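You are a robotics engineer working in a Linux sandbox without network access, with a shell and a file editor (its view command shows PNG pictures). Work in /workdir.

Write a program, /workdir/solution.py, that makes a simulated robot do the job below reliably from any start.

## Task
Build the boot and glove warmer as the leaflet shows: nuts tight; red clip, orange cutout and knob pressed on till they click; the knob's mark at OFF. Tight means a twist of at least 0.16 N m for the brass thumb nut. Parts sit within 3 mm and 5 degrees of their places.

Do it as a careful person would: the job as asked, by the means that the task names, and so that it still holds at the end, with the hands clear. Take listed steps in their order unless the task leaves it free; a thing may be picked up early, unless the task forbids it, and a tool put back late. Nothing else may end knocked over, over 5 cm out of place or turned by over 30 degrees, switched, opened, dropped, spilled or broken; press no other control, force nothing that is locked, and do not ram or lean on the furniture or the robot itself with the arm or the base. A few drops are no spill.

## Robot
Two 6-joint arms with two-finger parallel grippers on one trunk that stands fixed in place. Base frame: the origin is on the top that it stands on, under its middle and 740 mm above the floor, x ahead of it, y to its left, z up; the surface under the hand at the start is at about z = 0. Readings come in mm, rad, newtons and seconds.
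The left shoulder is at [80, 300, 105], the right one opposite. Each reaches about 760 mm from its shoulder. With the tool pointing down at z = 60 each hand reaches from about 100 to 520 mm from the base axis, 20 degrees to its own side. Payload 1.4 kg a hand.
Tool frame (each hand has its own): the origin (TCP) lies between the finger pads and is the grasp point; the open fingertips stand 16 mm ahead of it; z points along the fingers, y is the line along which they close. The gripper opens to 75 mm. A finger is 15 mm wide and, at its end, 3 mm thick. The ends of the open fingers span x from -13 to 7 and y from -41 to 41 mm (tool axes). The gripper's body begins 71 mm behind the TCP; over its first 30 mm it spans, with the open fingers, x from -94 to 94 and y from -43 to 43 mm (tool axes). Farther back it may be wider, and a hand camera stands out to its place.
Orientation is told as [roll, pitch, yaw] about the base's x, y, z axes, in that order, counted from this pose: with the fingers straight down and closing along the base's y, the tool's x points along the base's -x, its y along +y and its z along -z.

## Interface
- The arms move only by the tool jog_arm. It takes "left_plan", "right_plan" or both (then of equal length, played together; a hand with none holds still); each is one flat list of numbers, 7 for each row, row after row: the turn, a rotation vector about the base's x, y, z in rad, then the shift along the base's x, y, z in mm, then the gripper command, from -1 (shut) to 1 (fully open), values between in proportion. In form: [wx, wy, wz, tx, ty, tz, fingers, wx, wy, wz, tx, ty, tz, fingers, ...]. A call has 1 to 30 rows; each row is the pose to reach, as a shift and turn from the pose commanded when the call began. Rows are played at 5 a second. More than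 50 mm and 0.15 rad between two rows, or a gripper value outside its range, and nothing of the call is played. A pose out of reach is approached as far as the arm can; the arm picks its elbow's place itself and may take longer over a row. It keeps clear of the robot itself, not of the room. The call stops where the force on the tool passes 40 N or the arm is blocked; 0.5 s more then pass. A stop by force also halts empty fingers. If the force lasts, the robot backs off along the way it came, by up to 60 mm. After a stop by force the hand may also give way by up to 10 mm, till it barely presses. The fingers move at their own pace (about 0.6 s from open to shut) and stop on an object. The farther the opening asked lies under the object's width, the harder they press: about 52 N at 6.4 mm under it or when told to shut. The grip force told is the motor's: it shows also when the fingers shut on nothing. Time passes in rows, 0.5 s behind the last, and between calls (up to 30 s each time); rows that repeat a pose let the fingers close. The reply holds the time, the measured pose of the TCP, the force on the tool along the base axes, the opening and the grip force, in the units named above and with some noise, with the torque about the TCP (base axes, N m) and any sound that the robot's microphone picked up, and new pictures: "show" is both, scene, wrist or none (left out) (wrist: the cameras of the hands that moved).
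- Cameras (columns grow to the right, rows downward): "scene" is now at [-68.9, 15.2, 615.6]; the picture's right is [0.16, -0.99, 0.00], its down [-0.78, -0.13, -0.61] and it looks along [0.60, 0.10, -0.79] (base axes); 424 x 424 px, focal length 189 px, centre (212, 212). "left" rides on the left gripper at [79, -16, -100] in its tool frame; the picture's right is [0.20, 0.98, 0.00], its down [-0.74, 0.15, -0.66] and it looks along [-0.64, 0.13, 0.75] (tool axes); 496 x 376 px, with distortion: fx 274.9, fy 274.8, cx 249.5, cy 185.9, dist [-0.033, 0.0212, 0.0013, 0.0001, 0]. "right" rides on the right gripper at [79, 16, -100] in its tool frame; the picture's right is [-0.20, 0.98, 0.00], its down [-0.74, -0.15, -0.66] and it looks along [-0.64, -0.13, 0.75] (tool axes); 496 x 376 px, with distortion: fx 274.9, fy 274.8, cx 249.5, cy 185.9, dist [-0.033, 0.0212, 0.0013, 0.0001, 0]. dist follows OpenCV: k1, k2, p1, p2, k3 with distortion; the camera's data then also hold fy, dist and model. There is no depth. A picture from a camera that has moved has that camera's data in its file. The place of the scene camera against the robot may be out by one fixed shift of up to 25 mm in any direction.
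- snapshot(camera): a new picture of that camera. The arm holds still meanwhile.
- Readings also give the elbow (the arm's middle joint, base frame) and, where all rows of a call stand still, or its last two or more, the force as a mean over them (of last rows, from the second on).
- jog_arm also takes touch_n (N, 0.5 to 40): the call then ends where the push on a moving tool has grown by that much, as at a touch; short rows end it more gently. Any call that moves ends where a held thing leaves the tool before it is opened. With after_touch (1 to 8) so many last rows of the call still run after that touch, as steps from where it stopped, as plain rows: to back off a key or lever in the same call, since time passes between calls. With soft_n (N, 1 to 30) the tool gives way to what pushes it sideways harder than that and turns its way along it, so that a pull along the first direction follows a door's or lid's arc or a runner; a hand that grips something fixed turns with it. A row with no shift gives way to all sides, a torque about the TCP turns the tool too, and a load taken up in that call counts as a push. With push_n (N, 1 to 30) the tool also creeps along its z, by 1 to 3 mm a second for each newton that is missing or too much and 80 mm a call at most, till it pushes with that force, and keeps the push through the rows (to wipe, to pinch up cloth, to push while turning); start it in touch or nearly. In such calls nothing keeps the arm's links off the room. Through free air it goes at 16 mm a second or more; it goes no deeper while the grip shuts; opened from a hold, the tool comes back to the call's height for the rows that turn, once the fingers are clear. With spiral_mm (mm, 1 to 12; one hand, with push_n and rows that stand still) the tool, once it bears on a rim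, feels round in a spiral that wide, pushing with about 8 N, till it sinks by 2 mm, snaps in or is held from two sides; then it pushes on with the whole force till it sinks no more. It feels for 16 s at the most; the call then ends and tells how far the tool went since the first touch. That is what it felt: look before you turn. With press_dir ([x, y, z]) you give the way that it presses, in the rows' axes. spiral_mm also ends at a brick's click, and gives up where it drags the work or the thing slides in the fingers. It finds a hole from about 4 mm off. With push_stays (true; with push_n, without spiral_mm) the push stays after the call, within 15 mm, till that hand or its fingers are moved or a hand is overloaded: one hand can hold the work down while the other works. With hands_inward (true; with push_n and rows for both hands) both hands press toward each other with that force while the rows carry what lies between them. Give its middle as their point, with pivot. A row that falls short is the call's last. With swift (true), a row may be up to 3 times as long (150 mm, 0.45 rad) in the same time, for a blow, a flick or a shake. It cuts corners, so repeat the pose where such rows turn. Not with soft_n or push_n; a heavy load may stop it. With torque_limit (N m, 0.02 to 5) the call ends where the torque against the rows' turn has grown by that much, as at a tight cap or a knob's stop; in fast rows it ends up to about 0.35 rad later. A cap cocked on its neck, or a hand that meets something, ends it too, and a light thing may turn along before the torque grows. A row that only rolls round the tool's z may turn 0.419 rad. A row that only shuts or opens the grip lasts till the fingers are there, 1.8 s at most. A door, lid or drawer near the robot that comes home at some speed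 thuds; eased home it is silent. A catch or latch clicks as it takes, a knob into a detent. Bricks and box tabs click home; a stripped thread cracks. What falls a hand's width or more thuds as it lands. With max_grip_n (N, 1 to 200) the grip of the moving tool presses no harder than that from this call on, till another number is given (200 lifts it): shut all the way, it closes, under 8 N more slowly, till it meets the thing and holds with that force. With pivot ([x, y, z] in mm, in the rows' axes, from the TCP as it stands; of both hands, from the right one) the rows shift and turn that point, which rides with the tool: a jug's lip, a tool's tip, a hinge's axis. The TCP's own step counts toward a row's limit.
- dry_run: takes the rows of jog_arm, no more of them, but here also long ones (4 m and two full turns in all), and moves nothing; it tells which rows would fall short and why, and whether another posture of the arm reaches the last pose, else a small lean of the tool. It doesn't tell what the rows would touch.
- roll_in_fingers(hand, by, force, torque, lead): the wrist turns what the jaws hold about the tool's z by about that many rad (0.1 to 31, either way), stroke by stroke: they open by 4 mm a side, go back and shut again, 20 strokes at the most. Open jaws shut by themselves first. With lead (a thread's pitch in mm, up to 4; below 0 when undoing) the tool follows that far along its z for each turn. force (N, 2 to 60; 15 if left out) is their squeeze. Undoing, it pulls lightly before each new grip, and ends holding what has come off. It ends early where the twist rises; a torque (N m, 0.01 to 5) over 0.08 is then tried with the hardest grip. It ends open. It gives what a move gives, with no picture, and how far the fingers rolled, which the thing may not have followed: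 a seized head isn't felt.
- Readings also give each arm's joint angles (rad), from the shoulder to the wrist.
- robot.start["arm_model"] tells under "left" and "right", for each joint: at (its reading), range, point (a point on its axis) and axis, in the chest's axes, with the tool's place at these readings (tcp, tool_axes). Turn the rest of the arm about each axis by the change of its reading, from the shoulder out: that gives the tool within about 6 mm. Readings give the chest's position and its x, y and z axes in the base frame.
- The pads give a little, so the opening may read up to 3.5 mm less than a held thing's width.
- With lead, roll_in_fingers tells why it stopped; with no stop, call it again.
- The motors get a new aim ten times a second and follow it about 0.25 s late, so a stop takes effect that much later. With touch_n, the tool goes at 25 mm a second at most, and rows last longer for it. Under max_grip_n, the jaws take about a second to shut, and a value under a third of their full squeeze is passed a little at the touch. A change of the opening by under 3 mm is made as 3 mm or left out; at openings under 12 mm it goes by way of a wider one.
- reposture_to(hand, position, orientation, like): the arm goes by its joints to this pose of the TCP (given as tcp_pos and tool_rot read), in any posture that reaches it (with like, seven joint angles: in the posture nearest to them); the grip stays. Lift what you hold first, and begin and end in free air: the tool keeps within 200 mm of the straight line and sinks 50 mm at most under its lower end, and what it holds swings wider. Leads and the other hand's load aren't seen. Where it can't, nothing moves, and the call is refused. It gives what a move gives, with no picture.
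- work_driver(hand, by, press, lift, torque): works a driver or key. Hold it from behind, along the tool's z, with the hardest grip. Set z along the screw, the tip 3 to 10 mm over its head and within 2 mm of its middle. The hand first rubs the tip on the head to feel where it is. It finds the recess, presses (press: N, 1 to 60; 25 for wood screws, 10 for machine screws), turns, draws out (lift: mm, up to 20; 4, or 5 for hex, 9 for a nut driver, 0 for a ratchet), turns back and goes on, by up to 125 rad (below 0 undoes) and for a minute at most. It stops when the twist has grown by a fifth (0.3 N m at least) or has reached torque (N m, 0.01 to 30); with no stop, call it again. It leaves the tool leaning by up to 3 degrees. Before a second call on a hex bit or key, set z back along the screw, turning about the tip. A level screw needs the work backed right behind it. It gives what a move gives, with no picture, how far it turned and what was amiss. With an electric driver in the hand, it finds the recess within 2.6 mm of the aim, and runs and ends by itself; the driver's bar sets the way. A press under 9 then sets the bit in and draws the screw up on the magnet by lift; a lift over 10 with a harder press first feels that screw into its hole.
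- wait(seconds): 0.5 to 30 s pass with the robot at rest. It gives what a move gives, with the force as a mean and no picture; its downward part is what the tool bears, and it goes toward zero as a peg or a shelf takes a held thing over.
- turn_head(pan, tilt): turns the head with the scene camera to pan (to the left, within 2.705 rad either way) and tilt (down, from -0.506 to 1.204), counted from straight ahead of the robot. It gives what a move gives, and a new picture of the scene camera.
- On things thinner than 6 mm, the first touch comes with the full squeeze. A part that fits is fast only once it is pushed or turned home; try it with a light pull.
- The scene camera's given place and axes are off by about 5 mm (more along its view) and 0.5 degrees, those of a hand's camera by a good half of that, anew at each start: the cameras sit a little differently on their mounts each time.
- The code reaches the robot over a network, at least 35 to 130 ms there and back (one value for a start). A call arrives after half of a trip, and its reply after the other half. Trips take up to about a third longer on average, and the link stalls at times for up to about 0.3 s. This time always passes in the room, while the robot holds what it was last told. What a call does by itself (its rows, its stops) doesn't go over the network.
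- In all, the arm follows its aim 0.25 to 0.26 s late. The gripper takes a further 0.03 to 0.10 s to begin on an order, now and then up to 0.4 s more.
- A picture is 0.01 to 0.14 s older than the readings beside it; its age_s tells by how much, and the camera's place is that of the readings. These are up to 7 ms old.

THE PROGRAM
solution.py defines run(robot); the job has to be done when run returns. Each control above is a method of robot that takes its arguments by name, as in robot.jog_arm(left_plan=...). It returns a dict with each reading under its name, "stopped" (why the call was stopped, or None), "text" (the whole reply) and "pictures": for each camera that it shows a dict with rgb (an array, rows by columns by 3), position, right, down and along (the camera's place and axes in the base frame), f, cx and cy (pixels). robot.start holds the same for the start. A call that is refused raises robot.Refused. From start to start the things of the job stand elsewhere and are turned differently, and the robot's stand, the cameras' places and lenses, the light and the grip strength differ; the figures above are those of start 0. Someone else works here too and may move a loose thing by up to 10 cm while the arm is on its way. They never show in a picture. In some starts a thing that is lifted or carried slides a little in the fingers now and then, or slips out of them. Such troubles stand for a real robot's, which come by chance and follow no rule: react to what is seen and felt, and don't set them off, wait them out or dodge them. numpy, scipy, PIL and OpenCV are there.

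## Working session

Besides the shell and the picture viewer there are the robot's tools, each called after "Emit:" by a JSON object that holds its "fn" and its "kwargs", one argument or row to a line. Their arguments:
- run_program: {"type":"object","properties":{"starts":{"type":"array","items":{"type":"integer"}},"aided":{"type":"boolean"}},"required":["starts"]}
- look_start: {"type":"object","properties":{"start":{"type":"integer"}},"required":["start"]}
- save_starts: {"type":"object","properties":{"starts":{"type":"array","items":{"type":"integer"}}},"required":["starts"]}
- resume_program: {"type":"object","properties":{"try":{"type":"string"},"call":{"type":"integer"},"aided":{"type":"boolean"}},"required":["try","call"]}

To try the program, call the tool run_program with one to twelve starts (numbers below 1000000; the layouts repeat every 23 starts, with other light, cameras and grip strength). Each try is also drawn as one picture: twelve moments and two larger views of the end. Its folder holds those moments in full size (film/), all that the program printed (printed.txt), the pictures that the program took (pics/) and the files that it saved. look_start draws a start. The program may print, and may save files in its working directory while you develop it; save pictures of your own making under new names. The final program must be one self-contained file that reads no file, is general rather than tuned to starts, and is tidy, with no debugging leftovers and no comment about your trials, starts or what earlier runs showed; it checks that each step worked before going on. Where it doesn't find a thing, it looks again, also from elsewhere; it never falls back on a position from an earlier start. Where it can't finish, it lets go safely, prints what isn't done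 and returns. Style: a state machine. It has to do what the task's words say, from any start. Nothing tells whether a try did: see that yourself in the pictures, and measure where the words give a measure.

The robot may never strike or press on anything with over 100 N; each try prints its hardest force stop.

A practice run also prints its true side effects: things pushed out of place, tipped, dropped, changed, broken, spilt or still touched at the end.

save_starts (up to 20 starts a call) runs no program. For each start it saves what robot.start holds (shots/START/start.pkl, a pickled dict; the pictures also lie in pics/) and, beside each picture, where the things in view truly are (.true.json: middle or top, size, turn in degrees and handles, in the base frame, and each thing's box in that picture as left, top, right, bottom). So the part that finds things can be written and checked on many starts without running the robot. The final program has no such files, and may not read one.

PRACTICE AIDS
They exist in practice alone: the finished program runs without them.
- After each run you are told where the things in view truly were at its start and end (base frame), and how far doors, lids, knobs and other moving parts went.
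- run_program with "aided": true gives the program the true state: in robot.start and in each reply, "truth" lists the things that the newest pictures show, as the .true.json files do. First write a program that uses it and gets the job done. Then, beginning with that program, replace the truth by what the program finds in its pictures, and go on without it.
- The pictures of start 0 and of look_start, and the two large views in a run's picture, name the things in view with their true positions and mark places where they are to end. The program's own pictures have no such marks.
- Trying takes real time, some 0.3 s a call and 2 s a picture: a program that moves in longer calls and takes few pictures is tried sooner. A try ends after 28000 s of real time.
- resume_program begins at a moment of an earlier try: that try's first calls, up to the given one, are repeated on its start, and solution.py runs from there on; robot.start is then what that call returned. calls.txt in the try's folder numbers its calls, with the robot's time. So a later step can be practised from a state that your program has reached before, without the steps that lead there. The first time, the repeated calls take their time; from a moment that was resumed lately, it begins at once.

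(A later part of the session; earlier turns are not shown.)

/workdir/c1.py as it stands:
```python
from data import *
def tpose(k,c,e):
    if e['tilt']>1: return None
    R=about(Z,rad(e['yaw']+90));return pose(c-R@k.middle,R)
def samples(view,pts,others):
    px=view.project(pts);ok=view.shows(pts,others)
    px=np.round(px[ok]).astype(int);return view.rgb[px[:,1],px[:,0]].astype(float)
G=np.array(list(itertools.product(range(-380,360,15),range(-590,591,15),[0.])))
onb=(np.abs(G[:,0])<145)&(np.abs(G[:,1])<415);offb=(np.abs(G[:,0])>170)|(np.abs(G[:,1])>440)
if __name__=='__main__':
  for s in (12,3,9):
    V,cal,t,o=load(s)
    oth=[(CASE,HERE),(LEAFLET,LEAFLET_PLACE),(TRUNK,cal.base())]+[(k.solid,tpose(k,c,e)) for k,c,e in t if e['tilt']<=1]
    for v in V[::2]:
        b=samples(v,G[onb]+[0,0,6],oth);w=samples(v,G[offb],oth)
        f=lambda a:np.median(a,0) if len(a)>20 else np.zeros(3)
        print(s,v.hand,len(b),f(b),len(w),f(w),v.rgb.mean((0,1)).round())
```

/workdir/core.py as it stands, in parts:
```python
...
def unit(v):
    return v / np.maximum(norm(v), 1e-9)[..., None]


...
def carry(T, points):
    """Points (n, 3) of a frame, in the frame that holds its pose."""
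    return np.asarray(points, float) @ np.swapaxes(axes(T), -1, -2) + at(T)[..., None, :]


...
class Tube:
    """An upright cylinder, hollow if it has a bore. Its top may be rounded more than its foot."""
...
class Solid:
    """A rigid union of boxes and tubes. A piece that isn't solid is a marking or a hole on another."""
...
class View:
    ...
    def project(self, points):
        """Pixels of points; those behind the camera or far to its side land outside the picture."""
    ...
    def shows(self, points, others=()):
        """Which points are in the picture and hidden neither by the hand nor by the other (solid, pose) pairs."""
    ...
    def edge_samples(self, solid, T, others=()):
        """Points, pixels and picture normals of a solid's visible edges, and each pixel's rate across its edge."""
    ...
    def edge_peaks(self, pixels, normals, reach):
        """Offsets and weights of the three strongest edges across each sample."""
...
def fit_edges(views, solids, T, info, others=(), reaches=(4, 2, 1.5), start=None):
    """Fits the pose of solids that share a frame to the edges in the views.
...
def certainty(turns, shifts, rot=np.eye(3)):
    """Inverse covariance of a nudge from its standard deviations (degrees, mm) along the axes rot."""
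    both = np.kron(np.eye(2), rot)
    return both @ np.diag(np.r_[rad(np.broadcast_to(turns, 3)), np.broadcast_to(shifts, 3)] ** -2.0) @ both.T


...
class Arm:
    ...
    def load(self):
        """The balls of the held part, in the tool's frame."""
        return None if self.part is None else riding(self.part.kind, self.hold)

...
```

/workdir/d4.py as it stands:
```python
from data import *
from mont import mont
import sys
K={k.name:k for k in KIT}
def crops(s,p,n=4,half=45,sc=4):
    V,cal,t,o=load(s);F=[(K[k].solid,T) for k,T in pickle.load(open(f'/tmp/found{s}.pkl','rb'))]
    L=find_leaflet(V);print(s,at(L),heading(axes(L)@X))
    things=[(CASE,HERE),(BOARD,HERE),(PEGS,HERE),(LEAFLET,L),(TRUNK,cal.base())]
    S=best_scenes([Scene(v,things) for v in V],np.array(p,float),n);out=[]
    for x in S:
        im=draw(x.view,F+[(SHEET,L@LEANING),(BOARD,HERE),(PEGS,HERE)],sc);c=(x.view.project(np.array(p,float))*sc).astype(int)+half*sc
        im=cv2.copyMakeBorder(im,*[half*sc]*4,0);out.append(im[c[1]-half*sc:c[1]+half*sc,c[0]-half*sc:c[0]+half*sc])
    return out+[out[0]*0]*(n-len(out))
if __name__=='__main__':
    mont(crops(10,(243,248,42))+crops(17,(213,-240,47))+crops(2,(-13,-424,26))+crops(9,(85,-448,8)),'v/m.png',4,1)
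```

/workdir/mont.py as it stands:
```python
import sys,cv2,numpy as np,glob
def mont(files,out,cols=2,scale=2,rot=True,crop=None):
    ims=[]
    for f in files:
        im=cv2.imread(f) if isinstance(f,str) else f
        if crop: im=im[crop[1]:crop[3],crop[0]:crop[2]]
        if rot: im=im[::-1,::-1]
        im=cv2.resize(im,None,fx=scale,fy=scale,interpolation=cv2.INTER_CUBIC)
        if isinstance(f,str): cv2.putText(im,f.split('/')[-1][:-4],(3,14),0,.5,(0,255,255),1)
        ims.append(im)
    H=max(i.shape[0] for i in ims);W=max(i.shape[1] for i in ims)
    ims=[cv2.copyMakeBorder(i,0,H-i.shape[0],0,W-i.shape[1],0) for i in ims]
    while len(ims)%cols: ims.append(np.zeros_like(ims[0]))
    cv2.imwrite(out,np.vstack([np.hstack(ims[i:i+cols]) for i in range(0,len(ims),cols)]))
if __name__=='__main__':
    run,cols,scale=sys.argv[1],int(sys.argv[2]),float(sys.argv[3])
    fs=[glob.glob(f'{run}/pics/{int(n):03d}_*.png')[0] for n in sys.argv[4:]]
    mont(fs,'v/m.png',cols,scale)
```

```bash
cd /workdir && cat > c6.py <<'E'
from c1 import *
from d4 import *
tests={'plate':lambda z:Solid(Box((-80,80),(-130,130),(z-.01,z))),
 'blue':lambda z:Solid(*[Tube(20,(z-.01,z),bore=16.5,xy=xy) for xy in LONG_SOCKETS]),
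 'yellow':lambda z:Solid(*[Tube(17,(z-.01,z),bore=13.5,xy=xy) for xy in SHORT_SOCKETS]),
 'holes':lambda z:Solid(*[Tube(5,(z-.01,z),xy=xy) for xy in STUDS],spacing=1.)}
zs={'plate':np.arange(-1,10.),'blue':np.arange(20,31.),'yellow':np.arange(20,31.),'holes':np.arange(-1,10.)}
R={n:np.zeros(11) for n in tests};N={n:np.zeros(11) for n in tests}
for s in (0,2,3,4,9,15,17,19,18,10):
    V,cal,t,o=load(s)
    k,c,e=[x for x in t if x[0] is DECK][0];T=tpose(k,c,e)
    for v in V:
        if v.support<.6 or v.count<400: continue
        for n,f in tests.items():
            for i,z in enumerate(zs[n]):
                p,px,nr,_=v.edge_samples(f(z),T,[(BULK,HERE)])
                if len(p):
                    off,w=v.edge_peaks(px,nr,1.5);R[n][i]+=(w*np.exp(-.5*(off/.5)**2)).max(1).sum();N[n][i]+=len(p)
for n in R: print(n,zs[n][0],R[n]/N[n])
mont(crops(2,(-110,368,22),4,80,3)+crops(19,(-70,290,22),4,80,3),'v/m.png',4,1)
E
python3 c6.py
```

```text
plate -1.0 [0.39 0.44 0.41 0.34 0.32 0.4  0.54 0.66 0.65 0.54 0.44]
blue 20.0 [0.28 0.35 0.42 0.5  0.57 0.58 0.54 0.5  0.47 0.46 0.43]
yellow 20.0 [0.31 0.38 0.45 0.51 0.55 0.57 0.57 0.53 0.49 0.47 0.43]
holes -1.0 [0.17 0.18 0.19 0.2  0.27 0.4  0.57 0.69 0.68 0.55 0.41]
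2 [168.37  -0.05  -0.03] 0.00043652654394187935
19 [179.27  -4.11   0.02] -0.009657237518028883Traceback (most recent call last):
  File "/workdir/c6.py", line 20, in <module>
    mont(crops(2,(-110,368,22),4,80,3)+crops(19,(-70,290,22),4,80,3),'v/m.png',4,1)
    ~~~~^^^^^^^^^^^^^^^^^^^^^^^^^^^^^^^^^^^^^^^^^^^^^^^^^^^^^^^^^^^^^^^^^^^^^^^^^^^
  File "/workdir/mont.py", line 8, in mont
    im=cv2.resize(im,None,fx=scale,fy=scale,interpolation=cv2.INTER_CUBIC)
cv2.error: OpenCV(4.12.0) /io/opencv/modules/imgproc/src/resize.cpp:4208: error: (-215:Assertion failed) !ssize.empty() in function 'resize'
```

View /workdir/v/m.png

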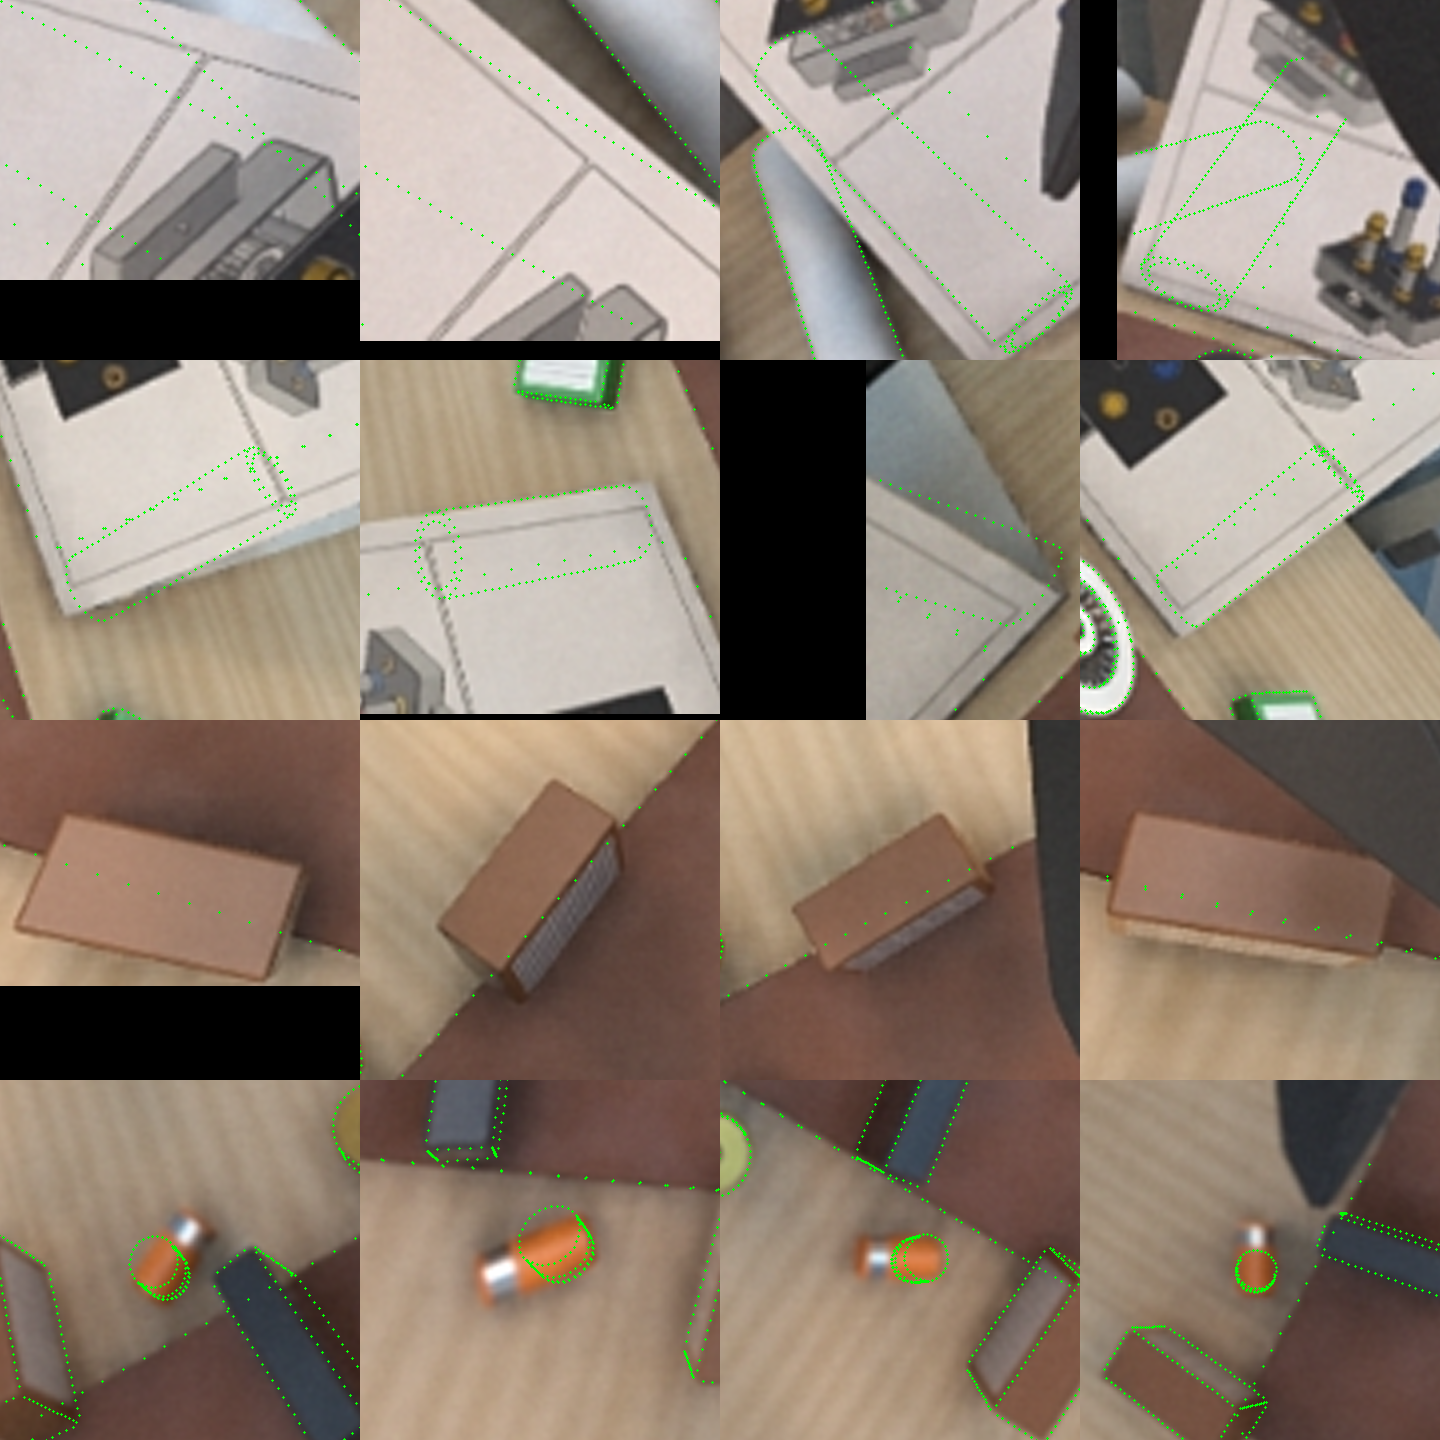

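```bash
cd /workdir && cat > c6.py <<'E'
from c1 import *
from mont import mont
def deck(top=6,ring=26,rb=20,bb=16.5,ry=17,by=13.5,hole=5,hx=80,hy=130,low=0,sx=42,sy=52,st=108):
    return Solid(Box((-hx,hx),(-hy,hy),(low,top),"black"),Box((-7,7),(-22,22),(top,32),"black",fillet=2.5,drawn=False),
      *[Tube(rb,(top,ring),"blue",bore=bb,xy=(sx,y),fillet=.5) for y in(sy,-sy)],*[Tube(ry,(top,ring),"yellow",bore=by,xy=(-sx,y),fillet=.5) for y in(sy,-sy)],
      *[Tube(hole,(top-.01,top),xy=(0,y),solid=False) for y in(st,-st)],spacing=2.)
data=[];low=[]
for s in (0,2,3,4,9,15,17,19,18,10,21):
    V,cal,t,o=load(s)
    k,c,e=[x for x in t if x[0] is DECK][0];T=tpose(k,c,e)
    vs=[v for v in V if v.support>.6 and v.count>400 and len(v.edge_samples(deck(),T,[(BULK,HERE)])[0])>200]
    f=fit_edges(vs,[deck()],T,certainty([.01,.01,2],[2,2,.01]),[(BULK,HERE)],(3,2,1.5));data.append((vs,f.T))
    for v in V:
        if v.shows(carry(T,DECK.solid.corners)).mean()>.7: low.append((unit(v.eye-c)[2],v,f.T))
def sup(**k):
    S=deck(**k);r=n=0
    for vs,T in data:
        for v in vs:
            p,px,nr,_=v.edge_samples(S,T,[(BULK,HERE)]);off,w=v.edge_peaks(px,nr,1.5);r+=(w*np.exp(-.5*(off/.5)**2)).max(1).sum();n+=len(p)
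    return r/n
for n,vals in dict(top=(5,5.5,6,6.5,7,7.5,8),ring=(23,24,25,26,27,28),low=(-1,0,1,2,3,4),rb=(19,19.5,20,20.5),bb=(15.5,16,16.5,17),ry=(16,16.5,17,17.5),by=(12.5,13,13.5,14),hole=(4,4.5,5,5.5),hx=(79.5,80,80.5),hy=(129.5,130,130.5)).items():
    print(n,[(x,round(1000*sup(**{n:x}))) for x in vals])
low.sort(key=lambda x:x[0]);ims=[]
for _,v,T in low[:4]:
    c=v.project(at(T)).astype(int);im=cv2.copyMakeBorder(v.rgb[...,::-1],200,200,200,200,0);ims.append(im[c[1]+200-60:c[1]+260,c[0]+200-90:c[0]+290])
mont(ims,'v/m.png',2,4)
E
python3 c6.py
```

```text
top [(5, 609), (5.5, 646), (6, 666), (6.5, 663), (7, 640), (7.5, 604), (8, 565)]
ring [(23, 622), (24, 640), (25, 657), (26, 666), (27, 659), (28, 637)]
low [(-1, 664), (0, 666), (1, 649), (2, 631), (3, 624), (4, 635)]
rb [(19, 618), (19.5, 645), (20, 666), (20.5, 661)]
bb [(15.5, 655), (16, 664), (16.5, 666), (17, 654)]
ry [(16, 635), (16.5, 655), (17, 666), (17.5, 660)]
by [(12.5, 659), (13, 664), (13.5, 666), (14, 658)]
hole [(4, 664), (4.5, 667), (5, 666), (5.5, 658)]
hx [(79.5, 653), (80, 666), (80.5, 648)]
hy [(129.5, 657), (130, 666), (130.5, 650)]
```

View /workdir/v/m.png

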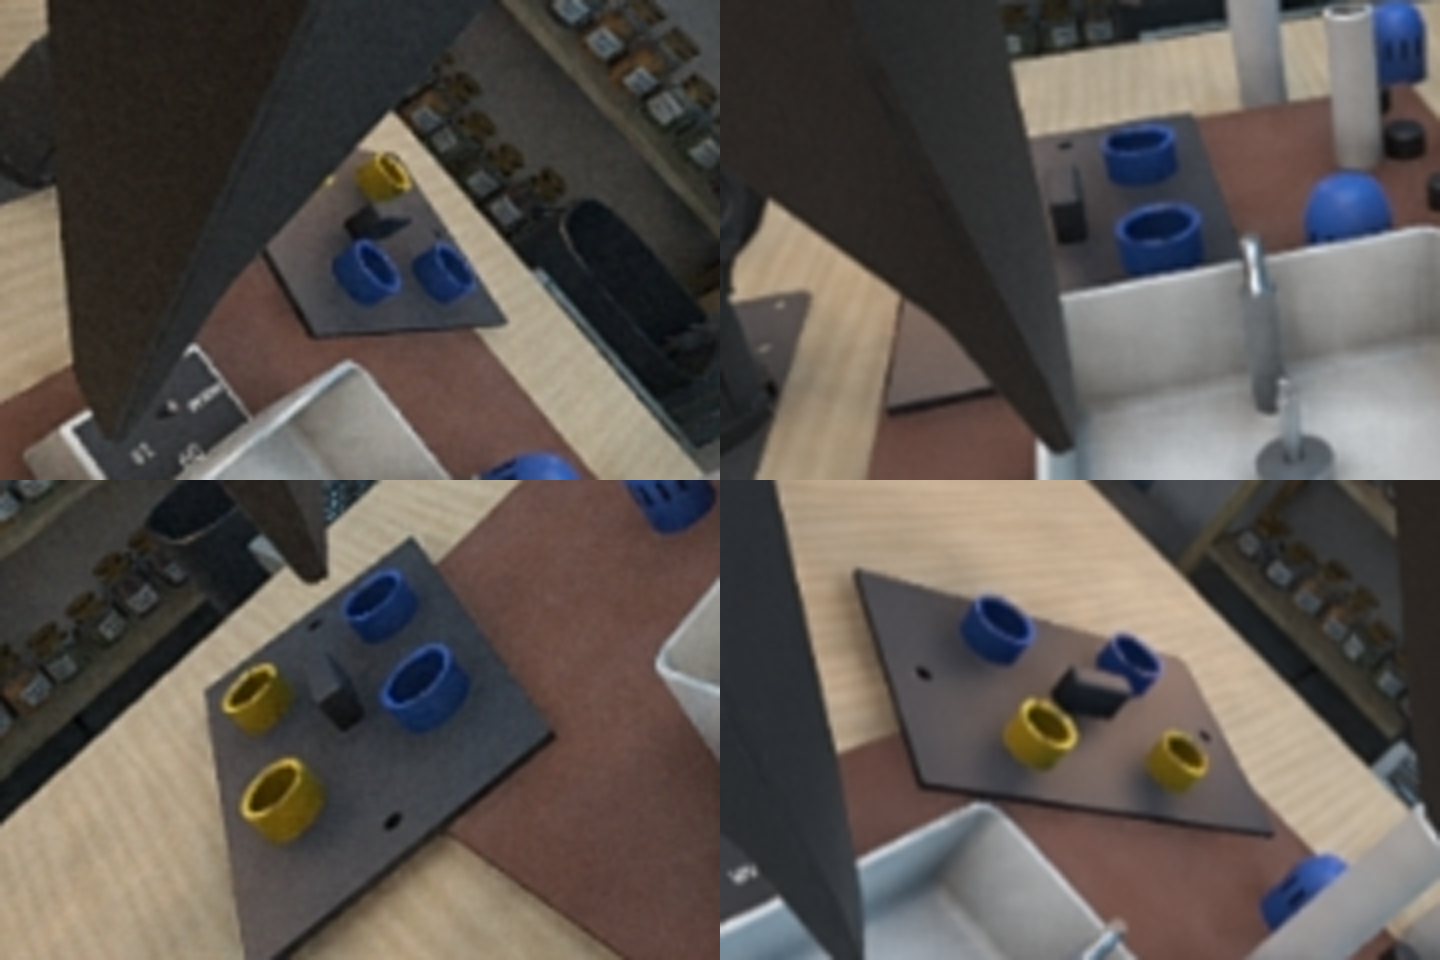

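```bash
cd /workdir && ls && wc -l src/*.py && cat src/a_head.py src/a_hue.py src/b_solid.py
```

```text
__pycache__
all3.sh
build.py
c1.py
c2.py
c3.py
c4.py
c5.py
c6.py
cams5.pkl
cols.pkl
core.py
d1.py
d2.py
d3.py
d4.py
data.py
dev.py
e1.py
e2.py
e3.py
e4.py
e5.py
errfit.py
fake.py
fitgeo.py
geo.py
harness.py
kin.py
kin0.py
mk.py
mont.py
old.py
ortho.py
pics
runs
sfm.py
shots
solution.py
src
start0
t1.py
t2.py
t3.py
t4.py
t5.py
t6.py
t7.py
tab.py
v
v6.pkl
  171 src/a_head.py
   46 src/a_hue.py
  227 src/b_solid.py
  220 src/c_models.py
  296 src/d_view.py
  251 src/e_detect.py
  174 src/f_bench.py
  110 src/h_rig.py
   66 src/k_job.py
 1561 total
"""Builds the boot and glove warmer with two arms.

Units are mm, rad, N and s. A pose is a 4 x 4 matrix; most helpers also take stacks of them.
"""
import itertools
from collections import Counter
from dataclasses import dataclass, field
from functools import cache, cached_property, lru_cache

import cv2
import numpy as np
from scipy.sparse.csgraph import dijkstra
from scipy.spatial import ConvexHull
from scipy.spatial.transform import Rotation

X, Y, Z = np.eye(3)
HERE = np.eye(4)
rad = np.radians


# ---------------------------------------------------------------- poses

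def norm(v):
    return np.linalg.norm(v, axis=-1)


def unit(v):
    return v / np.maximum(norm(v), 1e-9)[..., None]


def turn(rotvec):
    """Rotation matrices of rotation vectors."""
    rotvec = np.array(rotvec, float)
    return Rotation.from_rotvec(rotvec.reshape(-1, 3)).as_matrix().reshape(rotvec.shape + (3,))


def about(axis, angle):
    return turn(np.multiply.outer(angle, axis))


def rotvec_of(rot):
    return Rotation.from_matrix(np.array(rot).reshape(-1, 3, 3)).as_rotvec().reshape(rot.shape[:-1])


def pose(place=(0, 0, 0), rot=np.eye(3)):
    place = np.asarray(place, float)
    out = np.zeros(np.broadcast_shapes(place.shape[:-1], rot.shape[:-2]) + (4, 4))
    out[..., :3, :3], out[..., :3, 3], out[..., 3, 3] = rot, place, 1
    return out


def at(T):
    return T[..., :3, 3]


def axes(T):
    return T[..., :3, :3]


def inv(T):
    back = np.swapaxes(axes(T), -1, -2)
    return pose(-(back @ at(T)[..., None])[..., 0], back)


def carry(T, points):
    """Points (n, 3) of a frame, in the frame that holds its pose."""
    return np.asarray(points, float) @ np.swapaxes(axes(T), -1, -2) + at(T)[..., None, :]


def shifted(T, shift):
    return pose(at(T) + shift, axes(T))


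def nudged(T, step):
    """The pose turned about its own origin by step[:3] and shifted by step[3:], in the outer axes."""
    return pose(at(T) + step[..., 3:], turn(step[..., :3]) @ axes(T))


def gap(A, B):
    """The step that nudges A into B."""
    return np.concatenate([rotvec_of(axes(B) @ np.swapaxes(axes(A), -1, -2)), at(B) - at(A)], -1)


def aligning(a, b):
    """The smallest rotation that takes direction a to direction b."""
    axis = np.cross(a, b)
    return about(unit(axis), np.arctan2(norm(axis), a @ b))


def heading(v):
    return np.arctan2(v[..., 1], v[..., 0])


def wrap(angle):
    return (angle + np.pi) % (2 * np.pi) - np.pi


# ---------------------------------------------------------------- arm kinematics

HANDS = ("left", "right")
SIDE = {"left": 1, "right": -1}
DOWN = np.diag([-1.0, 1.0, -1.0])
SHOULDER = np.array([20.0, 0, 105])
UPPER_ARM = np.array([0, 0, 264.0])
FOREARM = np.array([245.0, 0, 60])
WRIST = np.array([0, 0, -74.0])
HAND = np.array([-44.0, 0, -166.3])
JOINT_MIN = np.array([-2.5, -1.45, 0.34, -1.53, -1.45, -2.04])
JOINT_MAX = np.array([2.5, 2.0, 2.95, 1.53, 1.45, 2.04])


def base_of(hand):
    return np.array([60.0, 300 * SIDE[hand], 0])


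def linkage(hand, q):
    """Tool pose, a point on each joint's axis and the axes. Joints count alike on both arms."""
    q = np.asarray(q, float)
    swing = about(Z, q[..., 0])
    upper = swing @ about(Y, q[..., 1])
    fore = upper @ about(Y, q[..., 2] - np.pi / 2)
    wrist = fore @ about(Y, q[..., 3] - np.pi / 2)
    yawed = wrist @ about(X, q[..., 4])
    rolled = yawed @ about(Z, q[..., 5])
    root = np.broadcast_to(base_of(hand), q.shape[:-1] + (3,))
    shoulder = root + swing @ SHOULDER
    elbow = shoulder + upper @ UPPER_ARM
    bend = elbow + fore @ FOREARM
    centre = bend + wrist @ WRIST
    points = np.stack([root, shoulder, elbow, bend, centre, centre], -2)
    dirs = np.stack([swing @ Z, swing @ Y, swing @ Y, swing @ Y, wrist @ X, yawed @ Z], -2)
    return pose(centre + rolled @ HAND, rolled @ DOWN), points, dirs


def forward(hand, q):
    return linkage(hand, q)[0]


def jacobian(hand, q, point=None):
    """Turn and shift of a point that rides on the tool (default: the TCP), for each joint."""
    tool, points, dirs = linkage(hand, q)
    point = at(tool) if point is None else point
    return np.swapaxes(np.concatenate([dirs, np.cross(dirs, point[..., None, :] - points)], -1), -1, -2)


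def inverse(hand, T):
    """Joint angles for tool poses; the elbow's angle is 0 where a pose is out of reach."""
    rolled = axes(T) @ DOWN
    centre = at(T) - rolled @ HAND - base_of(hand)
    swing = heading(centre)
    rest = about(Z, -swing) @ rolled
    pitch = np.arctan2(rest[..., 0, 2], rest[..., 2, 2])
    out = norm(centre[..., :2]) - WRIST[2] * np.sin(pitch) - SHOULDER[0]
    up = centre[..., 2] - WRIST[2] * np.cos(pitch) - SHOULDER[2]
    a, b = norm(UPPER_ARM), norm(FOREARM)
    cosine = (out ** 2 + up ** 2 - a * a - b * b) / (2 * a * b)
    bent = np.arccos(np.clip(cosine, -1, 1))
    shoulder = np.arctan2(out, up) - np.arctan2(b * np.sin(bent), a + b * np.cos(bent))
    elbow = bent + np.arctan2(FOREARM[2], FOREARM[0])
    return np.stack([swing, shoulder, np.where(cosine < 1, elbow, 0), wrap(pitch + np.pi - shoulder - elbow),
                     -np.arcsin(np.clip(rest[..., 1, 2], -1, 1)), np.arctan2(rest[..., 1, 0], rest[..., 1, 1])], -1)


def weight_torque(hand, q):
    """The torque (N m) that the arm's own weight puts on each joint."""
    tool, points, dirs = linkage(hand, q)
    middles = (points[..., 1:4, :] + points[..., 2:5, :]) / 2
    masses = np.concatenate([middles, carry(tool, [[-44, 0, -131], [-25, 0, -85]])], -2)
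    weights = np.array([1.47, 0.98, 0.47, 0.4, 0.75]) * 9.81e-3 * (np.arange(1, 6) >= np.arange(6)[:, None])
    levers = np.einsum("jm,...mk->...jk", weights, masses) - weights.sum(1)[:, None] * points
    return (np.cross(levers, -Z) * dirs).sum(-1)


# ---------------------------------------------------------------- colours

# Each colour, lit and shaded: mean and spread of its brightness, redness and warmth (logs, against the table's wood).
PAINTS = {
    "wood": [(0, 0, 0, 0.1, 0.03, 0.035), (-0.3, 0.03, 0.02, 0.15, 0.04, 0.05)],
    "board": [(-0.61, 0.2, -0.05, 0.13, 0.035, 0.035), (-0.95, 0.2, -0.04, 0.2, 0.05, 0.06)],
    "white": [(0.2, -0.1, -0.16, 0.15, 0.03, 0.03), (-0.25, -0.06, -0.14, 0.25, 0.04, 0.04)],
    "black": [(-0.75, -0.16, -0.25, 0.18, 0.07, 0.06), (-1.4, -0.02, -0.15, 0.28, 0.12, 0.09)],
    "blue": [(-0.45, -0.55, -0.7, 0.2, 0.14, 0.09), (-1.1, -0.55, -0.72, 0.3, 0.17, 0.13)],
    "yellow": [(-0.3, 0.07, 0.9, 0.18, 0.04, 0.25), (-0.85, 0.13, 1.1, 0.25, 0.06, 0.3)],
    "orange": [(-0.22, 0.38, 0.4, 0.15, 0.06, 0.15), (-0.75, 0.55, 0.75, 0.25, 0.08, 0.2)],
    "red": [(-0.5, 0.65, -0.2, 0.2, 0.18, 0.07), (-1.3, 0.95, -0.12, 0.3, 0.25, 0.1)],
    "green": [(-0.35, -0.6, 0.27, 0.15, 0.15, 0.08), (-0.85, -0.48, 0.33, 0.25, 0.2, 0.14)],
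    "copper": [(-0.4, 0.19, 0.07, 0.13, 0.05, 0.04), (-1.1, 0.34, 0.23, 0.2, 0.06, 0.09)],
    "brass": [(-0.36, -0.05, 0.28, 0.28, 0.1, 0.08), (-1.1, 0.26, 0.55, 0.35, 0.12, 0.22)]}
COLOURS = [*PAINTS, "silver", "any"]
TONES = np.array([[1 / 3, 1, 0], [1 / 3, -1, 1], [1 / 3, 0, -1]], np.float32)
WOOD_TONE = np.array([5.2, 0.09, 0.16])


def agreement():
    """How much a pixel speaks for a surface: by the colours of the surface, the pixel and what lies behind.

    A pixel that what lies behind explains just as well is left out (NaN).
    """
    index = COLOURS.index
    table = np.eye(len(COLOURS)) * 1.3 - 0.3
    table[index("any")] = 0.6
    table[:, :2] = -1
    for surface, pixels, worth in (
            ("white", ["black"], 0), ("black", ["white", "board"], -0.2), ("copper", ["board", "wood"], -0.4),
            ("brass", ["copper", "yellow"], 0.4), ("yellow", ["brass"], 0.4), ("green", ["brass", "white"], 0.3),
            ("blue", ["black"], 0), ("silver", ["white", "black", "copper"], 0.8), ("silver", ["board", "wood"], -0.3),
            ("silver", ["orange"], -1)):
        table[index(surface), [index(pixel) for pixel in pixels]] = worth
    table = np.repeat(table[..., None], len(COLOURS), 2)
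    for behind in range(2, len(COLOURS)):
        explained = (table[behind, :, 0] >= 0) & (np.arange(len(COLOURS)) >= 2)
        table[:, explained, behind] = np.nan
    table[:, :, index("any")] = np.nan
    return table


AGREEMENT = agreement()


# ---------------------------------------------------------------- solid models

class Box:
    """A box along the axes of its solid, with rounded edges."""

    def __init__(self, xs, ys, zs, colour="any", fillet=0.0, drawn=True, solid=True):
        self.lo, self.hi = np.sort(np.array([xs, ys, zs], float)).T
        self.colour, self.fillet, self.drawn, self.solid = colour, fillet, drawn, solid

    def distance(self, points):
        d = np.abs(points - (self.lo + self.hi) / 2) - (self.hi - self.lo) / 2
        return norm(np.maximum(d, 0)) + np.minimum(d.max(-1), 0)

    def entry(self, start, ray, inset=0.0):
        """How far along its ray each start enters the box; infinite where it misses."""
        inset = np.minimum(inset, (self.hi - self.lo) / 2)
        a, b = (self.lo + inset - start) / ray, (self.hi - inset - start) / ray
        near = np.maximum(np.minimum(a, b).max(-1), 0)
        return np.where(near < np.maximum(a, b).min(-1), near, np.inf)

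    def rims(self, spacing):
        """Points on the edges, with the normals of the two faces that meet there."""
        size = self.hi - self.lo
        for k in np.flatnonzero(size > 4):
            count = max(1, int((size[k] - 3) / spacing))
            along = self.lo[k] + 1.5 + (size[k] - 3) * (np.arange(count) + 0.5) / count
            i, j = (k + 1) % 3, (k + 2) % 3
            for u, v in itertools.product((-1, 1), repeat=2):
                points = np.tile(np.where(u * np.eye(3)[i] + v * np.eye(3)[j] > 0, self.hi, self.lo), (count, 1))
                points[:, k] = along
                yield points, u * np.eye(3)[i], v * np.eye(3)[j], self.fillet

    def flanks(self, eye, spacing):
        return ()

    def skin(self, spacing):
        """Points spread over the faces, their normals and the area of each."""
        size = self.hi - self.lo
        for k, side in itertools.product(range(3), (0, 1)):
            counts = np.where(np.arange(3) == k, 1, np.ceil(size / spacing)).astype(int)
            shares = (np.indices(counts).reshape(3, -1).T + 0.5) / counts
            shares[:, k] = side
            yield self.lo + shares * size, (2 * side - 1) * np.eye(3)[k], size.prod() / size[k] / len(shares)


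class Tube:
    """An upright cylinder, hollow if it has a bore. Its top may be rounded more than its foot."""

    def __init__(self, radius, zs, colour="any", bore=0.0, xy=(0, 0), fillet=0.0, dome=None, drawn=True, solid=True):
        self.radius, self.bore, self.xy = radius, bore, np.array(xy, float)
        self.lo, self.hi = np.r_[self.xy - radius, zs[0]], np.r_[self.xy + radius, zs[1]]
        self.colour, self.fillet, self.drawn, self.solid = colour, fillet, drawn, solid
        self.dome = fillet if dome is None else dome

    def distance(self, points):
        r = norm(points[..., :2] - self.xy)
        across = np.maximum(r - self.radius, self.bore - r if self.bore else -np.inf)
        along = np.maximum(self.lo[2] - points[..., 2], points[..., 2] - self.hi[2])
        return np.hypot(np.maximum(across, 0), np.maximum(along, 0)) + np.minimum(np.maximum(across, along), 0)

    def entry(self, start, ray, inset=0.0):
        offset, flat = start[..., :2] - self.xy, ray[..., :2]
        square = (flat ** 2).sum(-1)
        nearest = -(offset * flat).sum(-1) / square

        def chord(radius):
            half = np.sqrt(np.maximum(nearest ** 2 - ((offset ** 2).sum(-1) - radius ** 2) / square, 0))
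            return nearest - half, nearest + half

        top = self.hi[2] - inset - (0.75 * self.dome if self.dome > 3 else 0)
        a, b = (self.lo[2] + inset - start[..., 2]) / ray[..., 2], (top - start[..., 2]) / ray[..., 2]
        first, last = chord(self.radius - inset)
        near, far = np.maximum(np.maximum(np.minimum(a, b), first), 0), np.minimum(np.maximum(a, b), last)
        if self.bore:
            first, last = chord(self.bore + inset)
            near = np.where((near >= first) & (near < last), last, near)
        return np.where(near < far, near, np.inf)

    def rims(self, spacing):
        for radius, outward in ((self.radius, 1), (self.bore, -1)):
            if radius:
                count = 4 * max(3, int(np.pi / 2 * radius / spacing))
                radial = about(Z, (np.arange(count) + 0.5) * 2 * np.pi / count) @ X
                for z, up in ((self.lo[2], -Z), (self.hi[2], Z)):
                    fillet = 0 if outward < 0 else self.dome if up[2] > 0 else self.fillet
                    yield np.r_[self.xy, z] + radius * radial, outward * radial, up, fillet

    def flanks(self, eye, spacing):
        """Points and normals on the two straight outlines, as seen from the eye."""
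        toward = eye[:2] - self.xy
        low, high = self.lo[2] + self.fillet, self.hi[2] - self.dome
        count = max(1, round((high - low) / spacing))
        for side in (-1, 1):
            normal = about(Z, heading(toward) + side * np.arccos(min(1, self.radius / norm(toward)))) @ X
            heights = low + (high - low) * (np.arange(count) + 0.5) / count
            yield np.r_[self.xy, 0] + self.radius * normal + np.outer(heights, Z), np.tile(normal, (count, 1))

    def skin(self, spacing):
        """Points spread over the outside, their normals and the area of each."""
        def spread(low, high):
            marks = np.linspace(low, high, int(np.ceil((high - low) / spacing)) + 1)
            return list(zip((marks[1:] + marks[:-1]) / 2, np.diff(marks)))

        dome = self.dome if self.dome > 3 else 0
        low, high = self.lo[2], self.hi[2]
        profile = [(self.radius, z, 1, 0, width) for z, width in spread(low, high - dome)]
        profile += [(r, low, 0, -1, width) for r, width in spread(self.bore, self.radius)]
        profile += [(r, high, 0, 1, width) for r, width in spread(self.bore, self.radius - dome)]
        for arc, width in spread(0, dome * np.pi / 2):
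            out, up = np.cos(arc / dome), np.sin(arc / dome)
            profile.append((self.radius - dome * (1 - out), high - dome * (1 - up), out, up, width))
        for r, z, out, up, width in profile:
            arcs, lengths = np.transpose(spread(0, 2 * np.pi * r))
            radial = about(Z, arcs / r) @ X
            yield np.r_[self.xy, z] + r * radial, out * radial + up * Z, width * lengths[0]


class Solid:
    """A rigid union of boxes and tubes. A piece that isn't solid is a marking or a hole on another."""

    def __init__(self, *pieces, spacing=2.5):
        self.pieces, self.spacing = pieces, spacing
        self.bulk = [piece for piece in pieces if piece.solid]
        self.lo = np.min([piece.lo for piece in pieces], 0)
        self.hi = np.max([piece.hi for piece in pieces], 0)
        self.corners = np.array(list(itertools.product(*zip(self.lo, self.hi))))

    def distance(self, points):
        return np.min([piece.distance(points) for piece in self.bulk], 0)

    def hides(self, points, eye, slack=0.1):
        """Which points the solid hides from the eye (both in its own frame)."""
        ray = eye - points + 1e-7
        return np.any([piece.entry(points, ray, slack + 0.45 * piece.fillet) < 1 for piece in self.bulk], 0)

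    @cached_property
    def balls(self):
        """Rows of centre and radius along the solid's outside, to keep it clear of things."""
        spacing = np.clip(norm(self.hi - self.lo) / 10, 6, 16)
        points = [points for piece in self.bulk for found in (piece.rims(spacing), piece.skin(1.5 * spacing))
                  for points, *_ in found]
        points = np.vstack(points)
        return np.c_[points, np.zeros(len(points))]

    @cached_property
    def dots(self):
        """Points spread over the outside, with their normals, their colours and the area that each stands for."""
        size = self.hi - self.lo
        spacing = min(np.sqrt(size @ np.roll(size, 1) / 90), 15)
        found = []
        for piece in self.bulk:
            own = np.vstack([np.c_[points, np.broadcast_to(normals, points.shape), np.full(len(points), area)]
                             for points, normals, area in piece.skin(spacing)])
            for other in self.bulk:
                own = own[(other.distance(own[:, :3] + 0.3 * own[:, 3:6]) > 0) | (other is piece)]
            found.append(own)
        found = np.vstack(found)
        colours = np.zeros(len(found), int)
        for piece in self.pieces:
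            colours[piece.distance(found[:, :3]) < 0.01] = COLOURS.index(piece.colour)
        return found[:, :3], found[:, 3:6], colours, found[:, 6]

    @cached_property
    def rims(self):
        rows = []
        for piece in self.pieces:
            for points, n1, n2, fillet in piece.rims(self.spacing) if piece.drawn else ():
                n1, n2 = np.broadcast_to(n1, points.shape), np.broadcast_to(n2, points.shape)
                around = points + 0.5 * np.array([n1 - n2, n2 - n1, n1 + n2])
                filled = np.zeros(around.shape[:2], bool)
                for other in self.bulk if piece.solid else ():
                    if other.colour == piece.colour:
                        filled |= other.distance(around) < 0
                flush = filled.sum(0) % 2 == 1
                rows.append(np.c_[points, n1, n2, np.full(len(points), fillet)][~flush])
        return np.vstack(rows)

    def edges(self, eye):
        """Points, tangents and outward normals of the edges that show from the eye."""
        points, n1, n2, fillet = np.split(self.rims, [3, 6, 9], 1)
        core = points - fillet * (n1 + n2)
        sight = unit(eye - core)
        a, b = (n1 * sight).sum(1, keepdims=True), (n2 * sight).sum(1, keepdims=True)
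        outline = a * b < 0
        normals = unit(np.where(outline, np.abs(b) * n1 + np.abs(a) * n2, n1 + n2))
        tangents = np.where(outline & (fillet > 3), np.cross(normals, sight), np.cross(n1, n2))
        keep = (outline | (a > 0) & (fillet < 3))[:, 0]
        found = [((core + fillet * normals)[keep], tangents[keep], normals[keep])]
        for piece in self.bulk:
            for points, normals in piece.flanks(eye, self.spacing) if piece.drawn else ():
                found.append((points, np.tile(Z, (len(points), 1)), normals))
        points, tangents, normals = (np.vstack(column) for column in zip(*found))
        seen = ~self.hides(points + 0.05 * normals, eye)
        return points[seen], tangents[seen], normals[seen]


class Hull:
    """The convex hull of some points. It only hides things and gets in their way."""
    colour, fillet, drawn, solid = "any", 0.0, False, True

    def __init__(self, points):
        self.points = np.array(points, float)
        self.lo, self.hi = self.points.min(0), self.points.max(0)
        self.planes = np.unique(ConvexHull(self.points).equations.round(6), axis=0)

    def distance(self, points):
        return (points @ self.planes[:, :3].T + self.planes[:, 3]).max(-1)

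    def entry(self, start, ray, inset=0.0):
        rate = ray @ self.planes[:, :3].T
        crossing = -(start @ self.planes[:, :3].T + self.planes[:, 3] + inset) / rate
        near = np.maximum(np.where(rate < 0, crossing, 0).max(-1), 0)
        return np.where(near < np.where(rate > 0, crossing, np.inf).min(-1), near, np.inf)


class Balls:
    """Balls that get in the way of things."""
    solid = True

    def __init__(self, centres, radii):
        self.centres, self.radii = centres, radii
        self.lo, self.hi = (centres - radii[:, None]).min(0), (centres + radii[:, None]).max(0)

    def distance(self, points):
        return (norm(points[..., None, :] - self.centres) - self.radii).min(-1)
```

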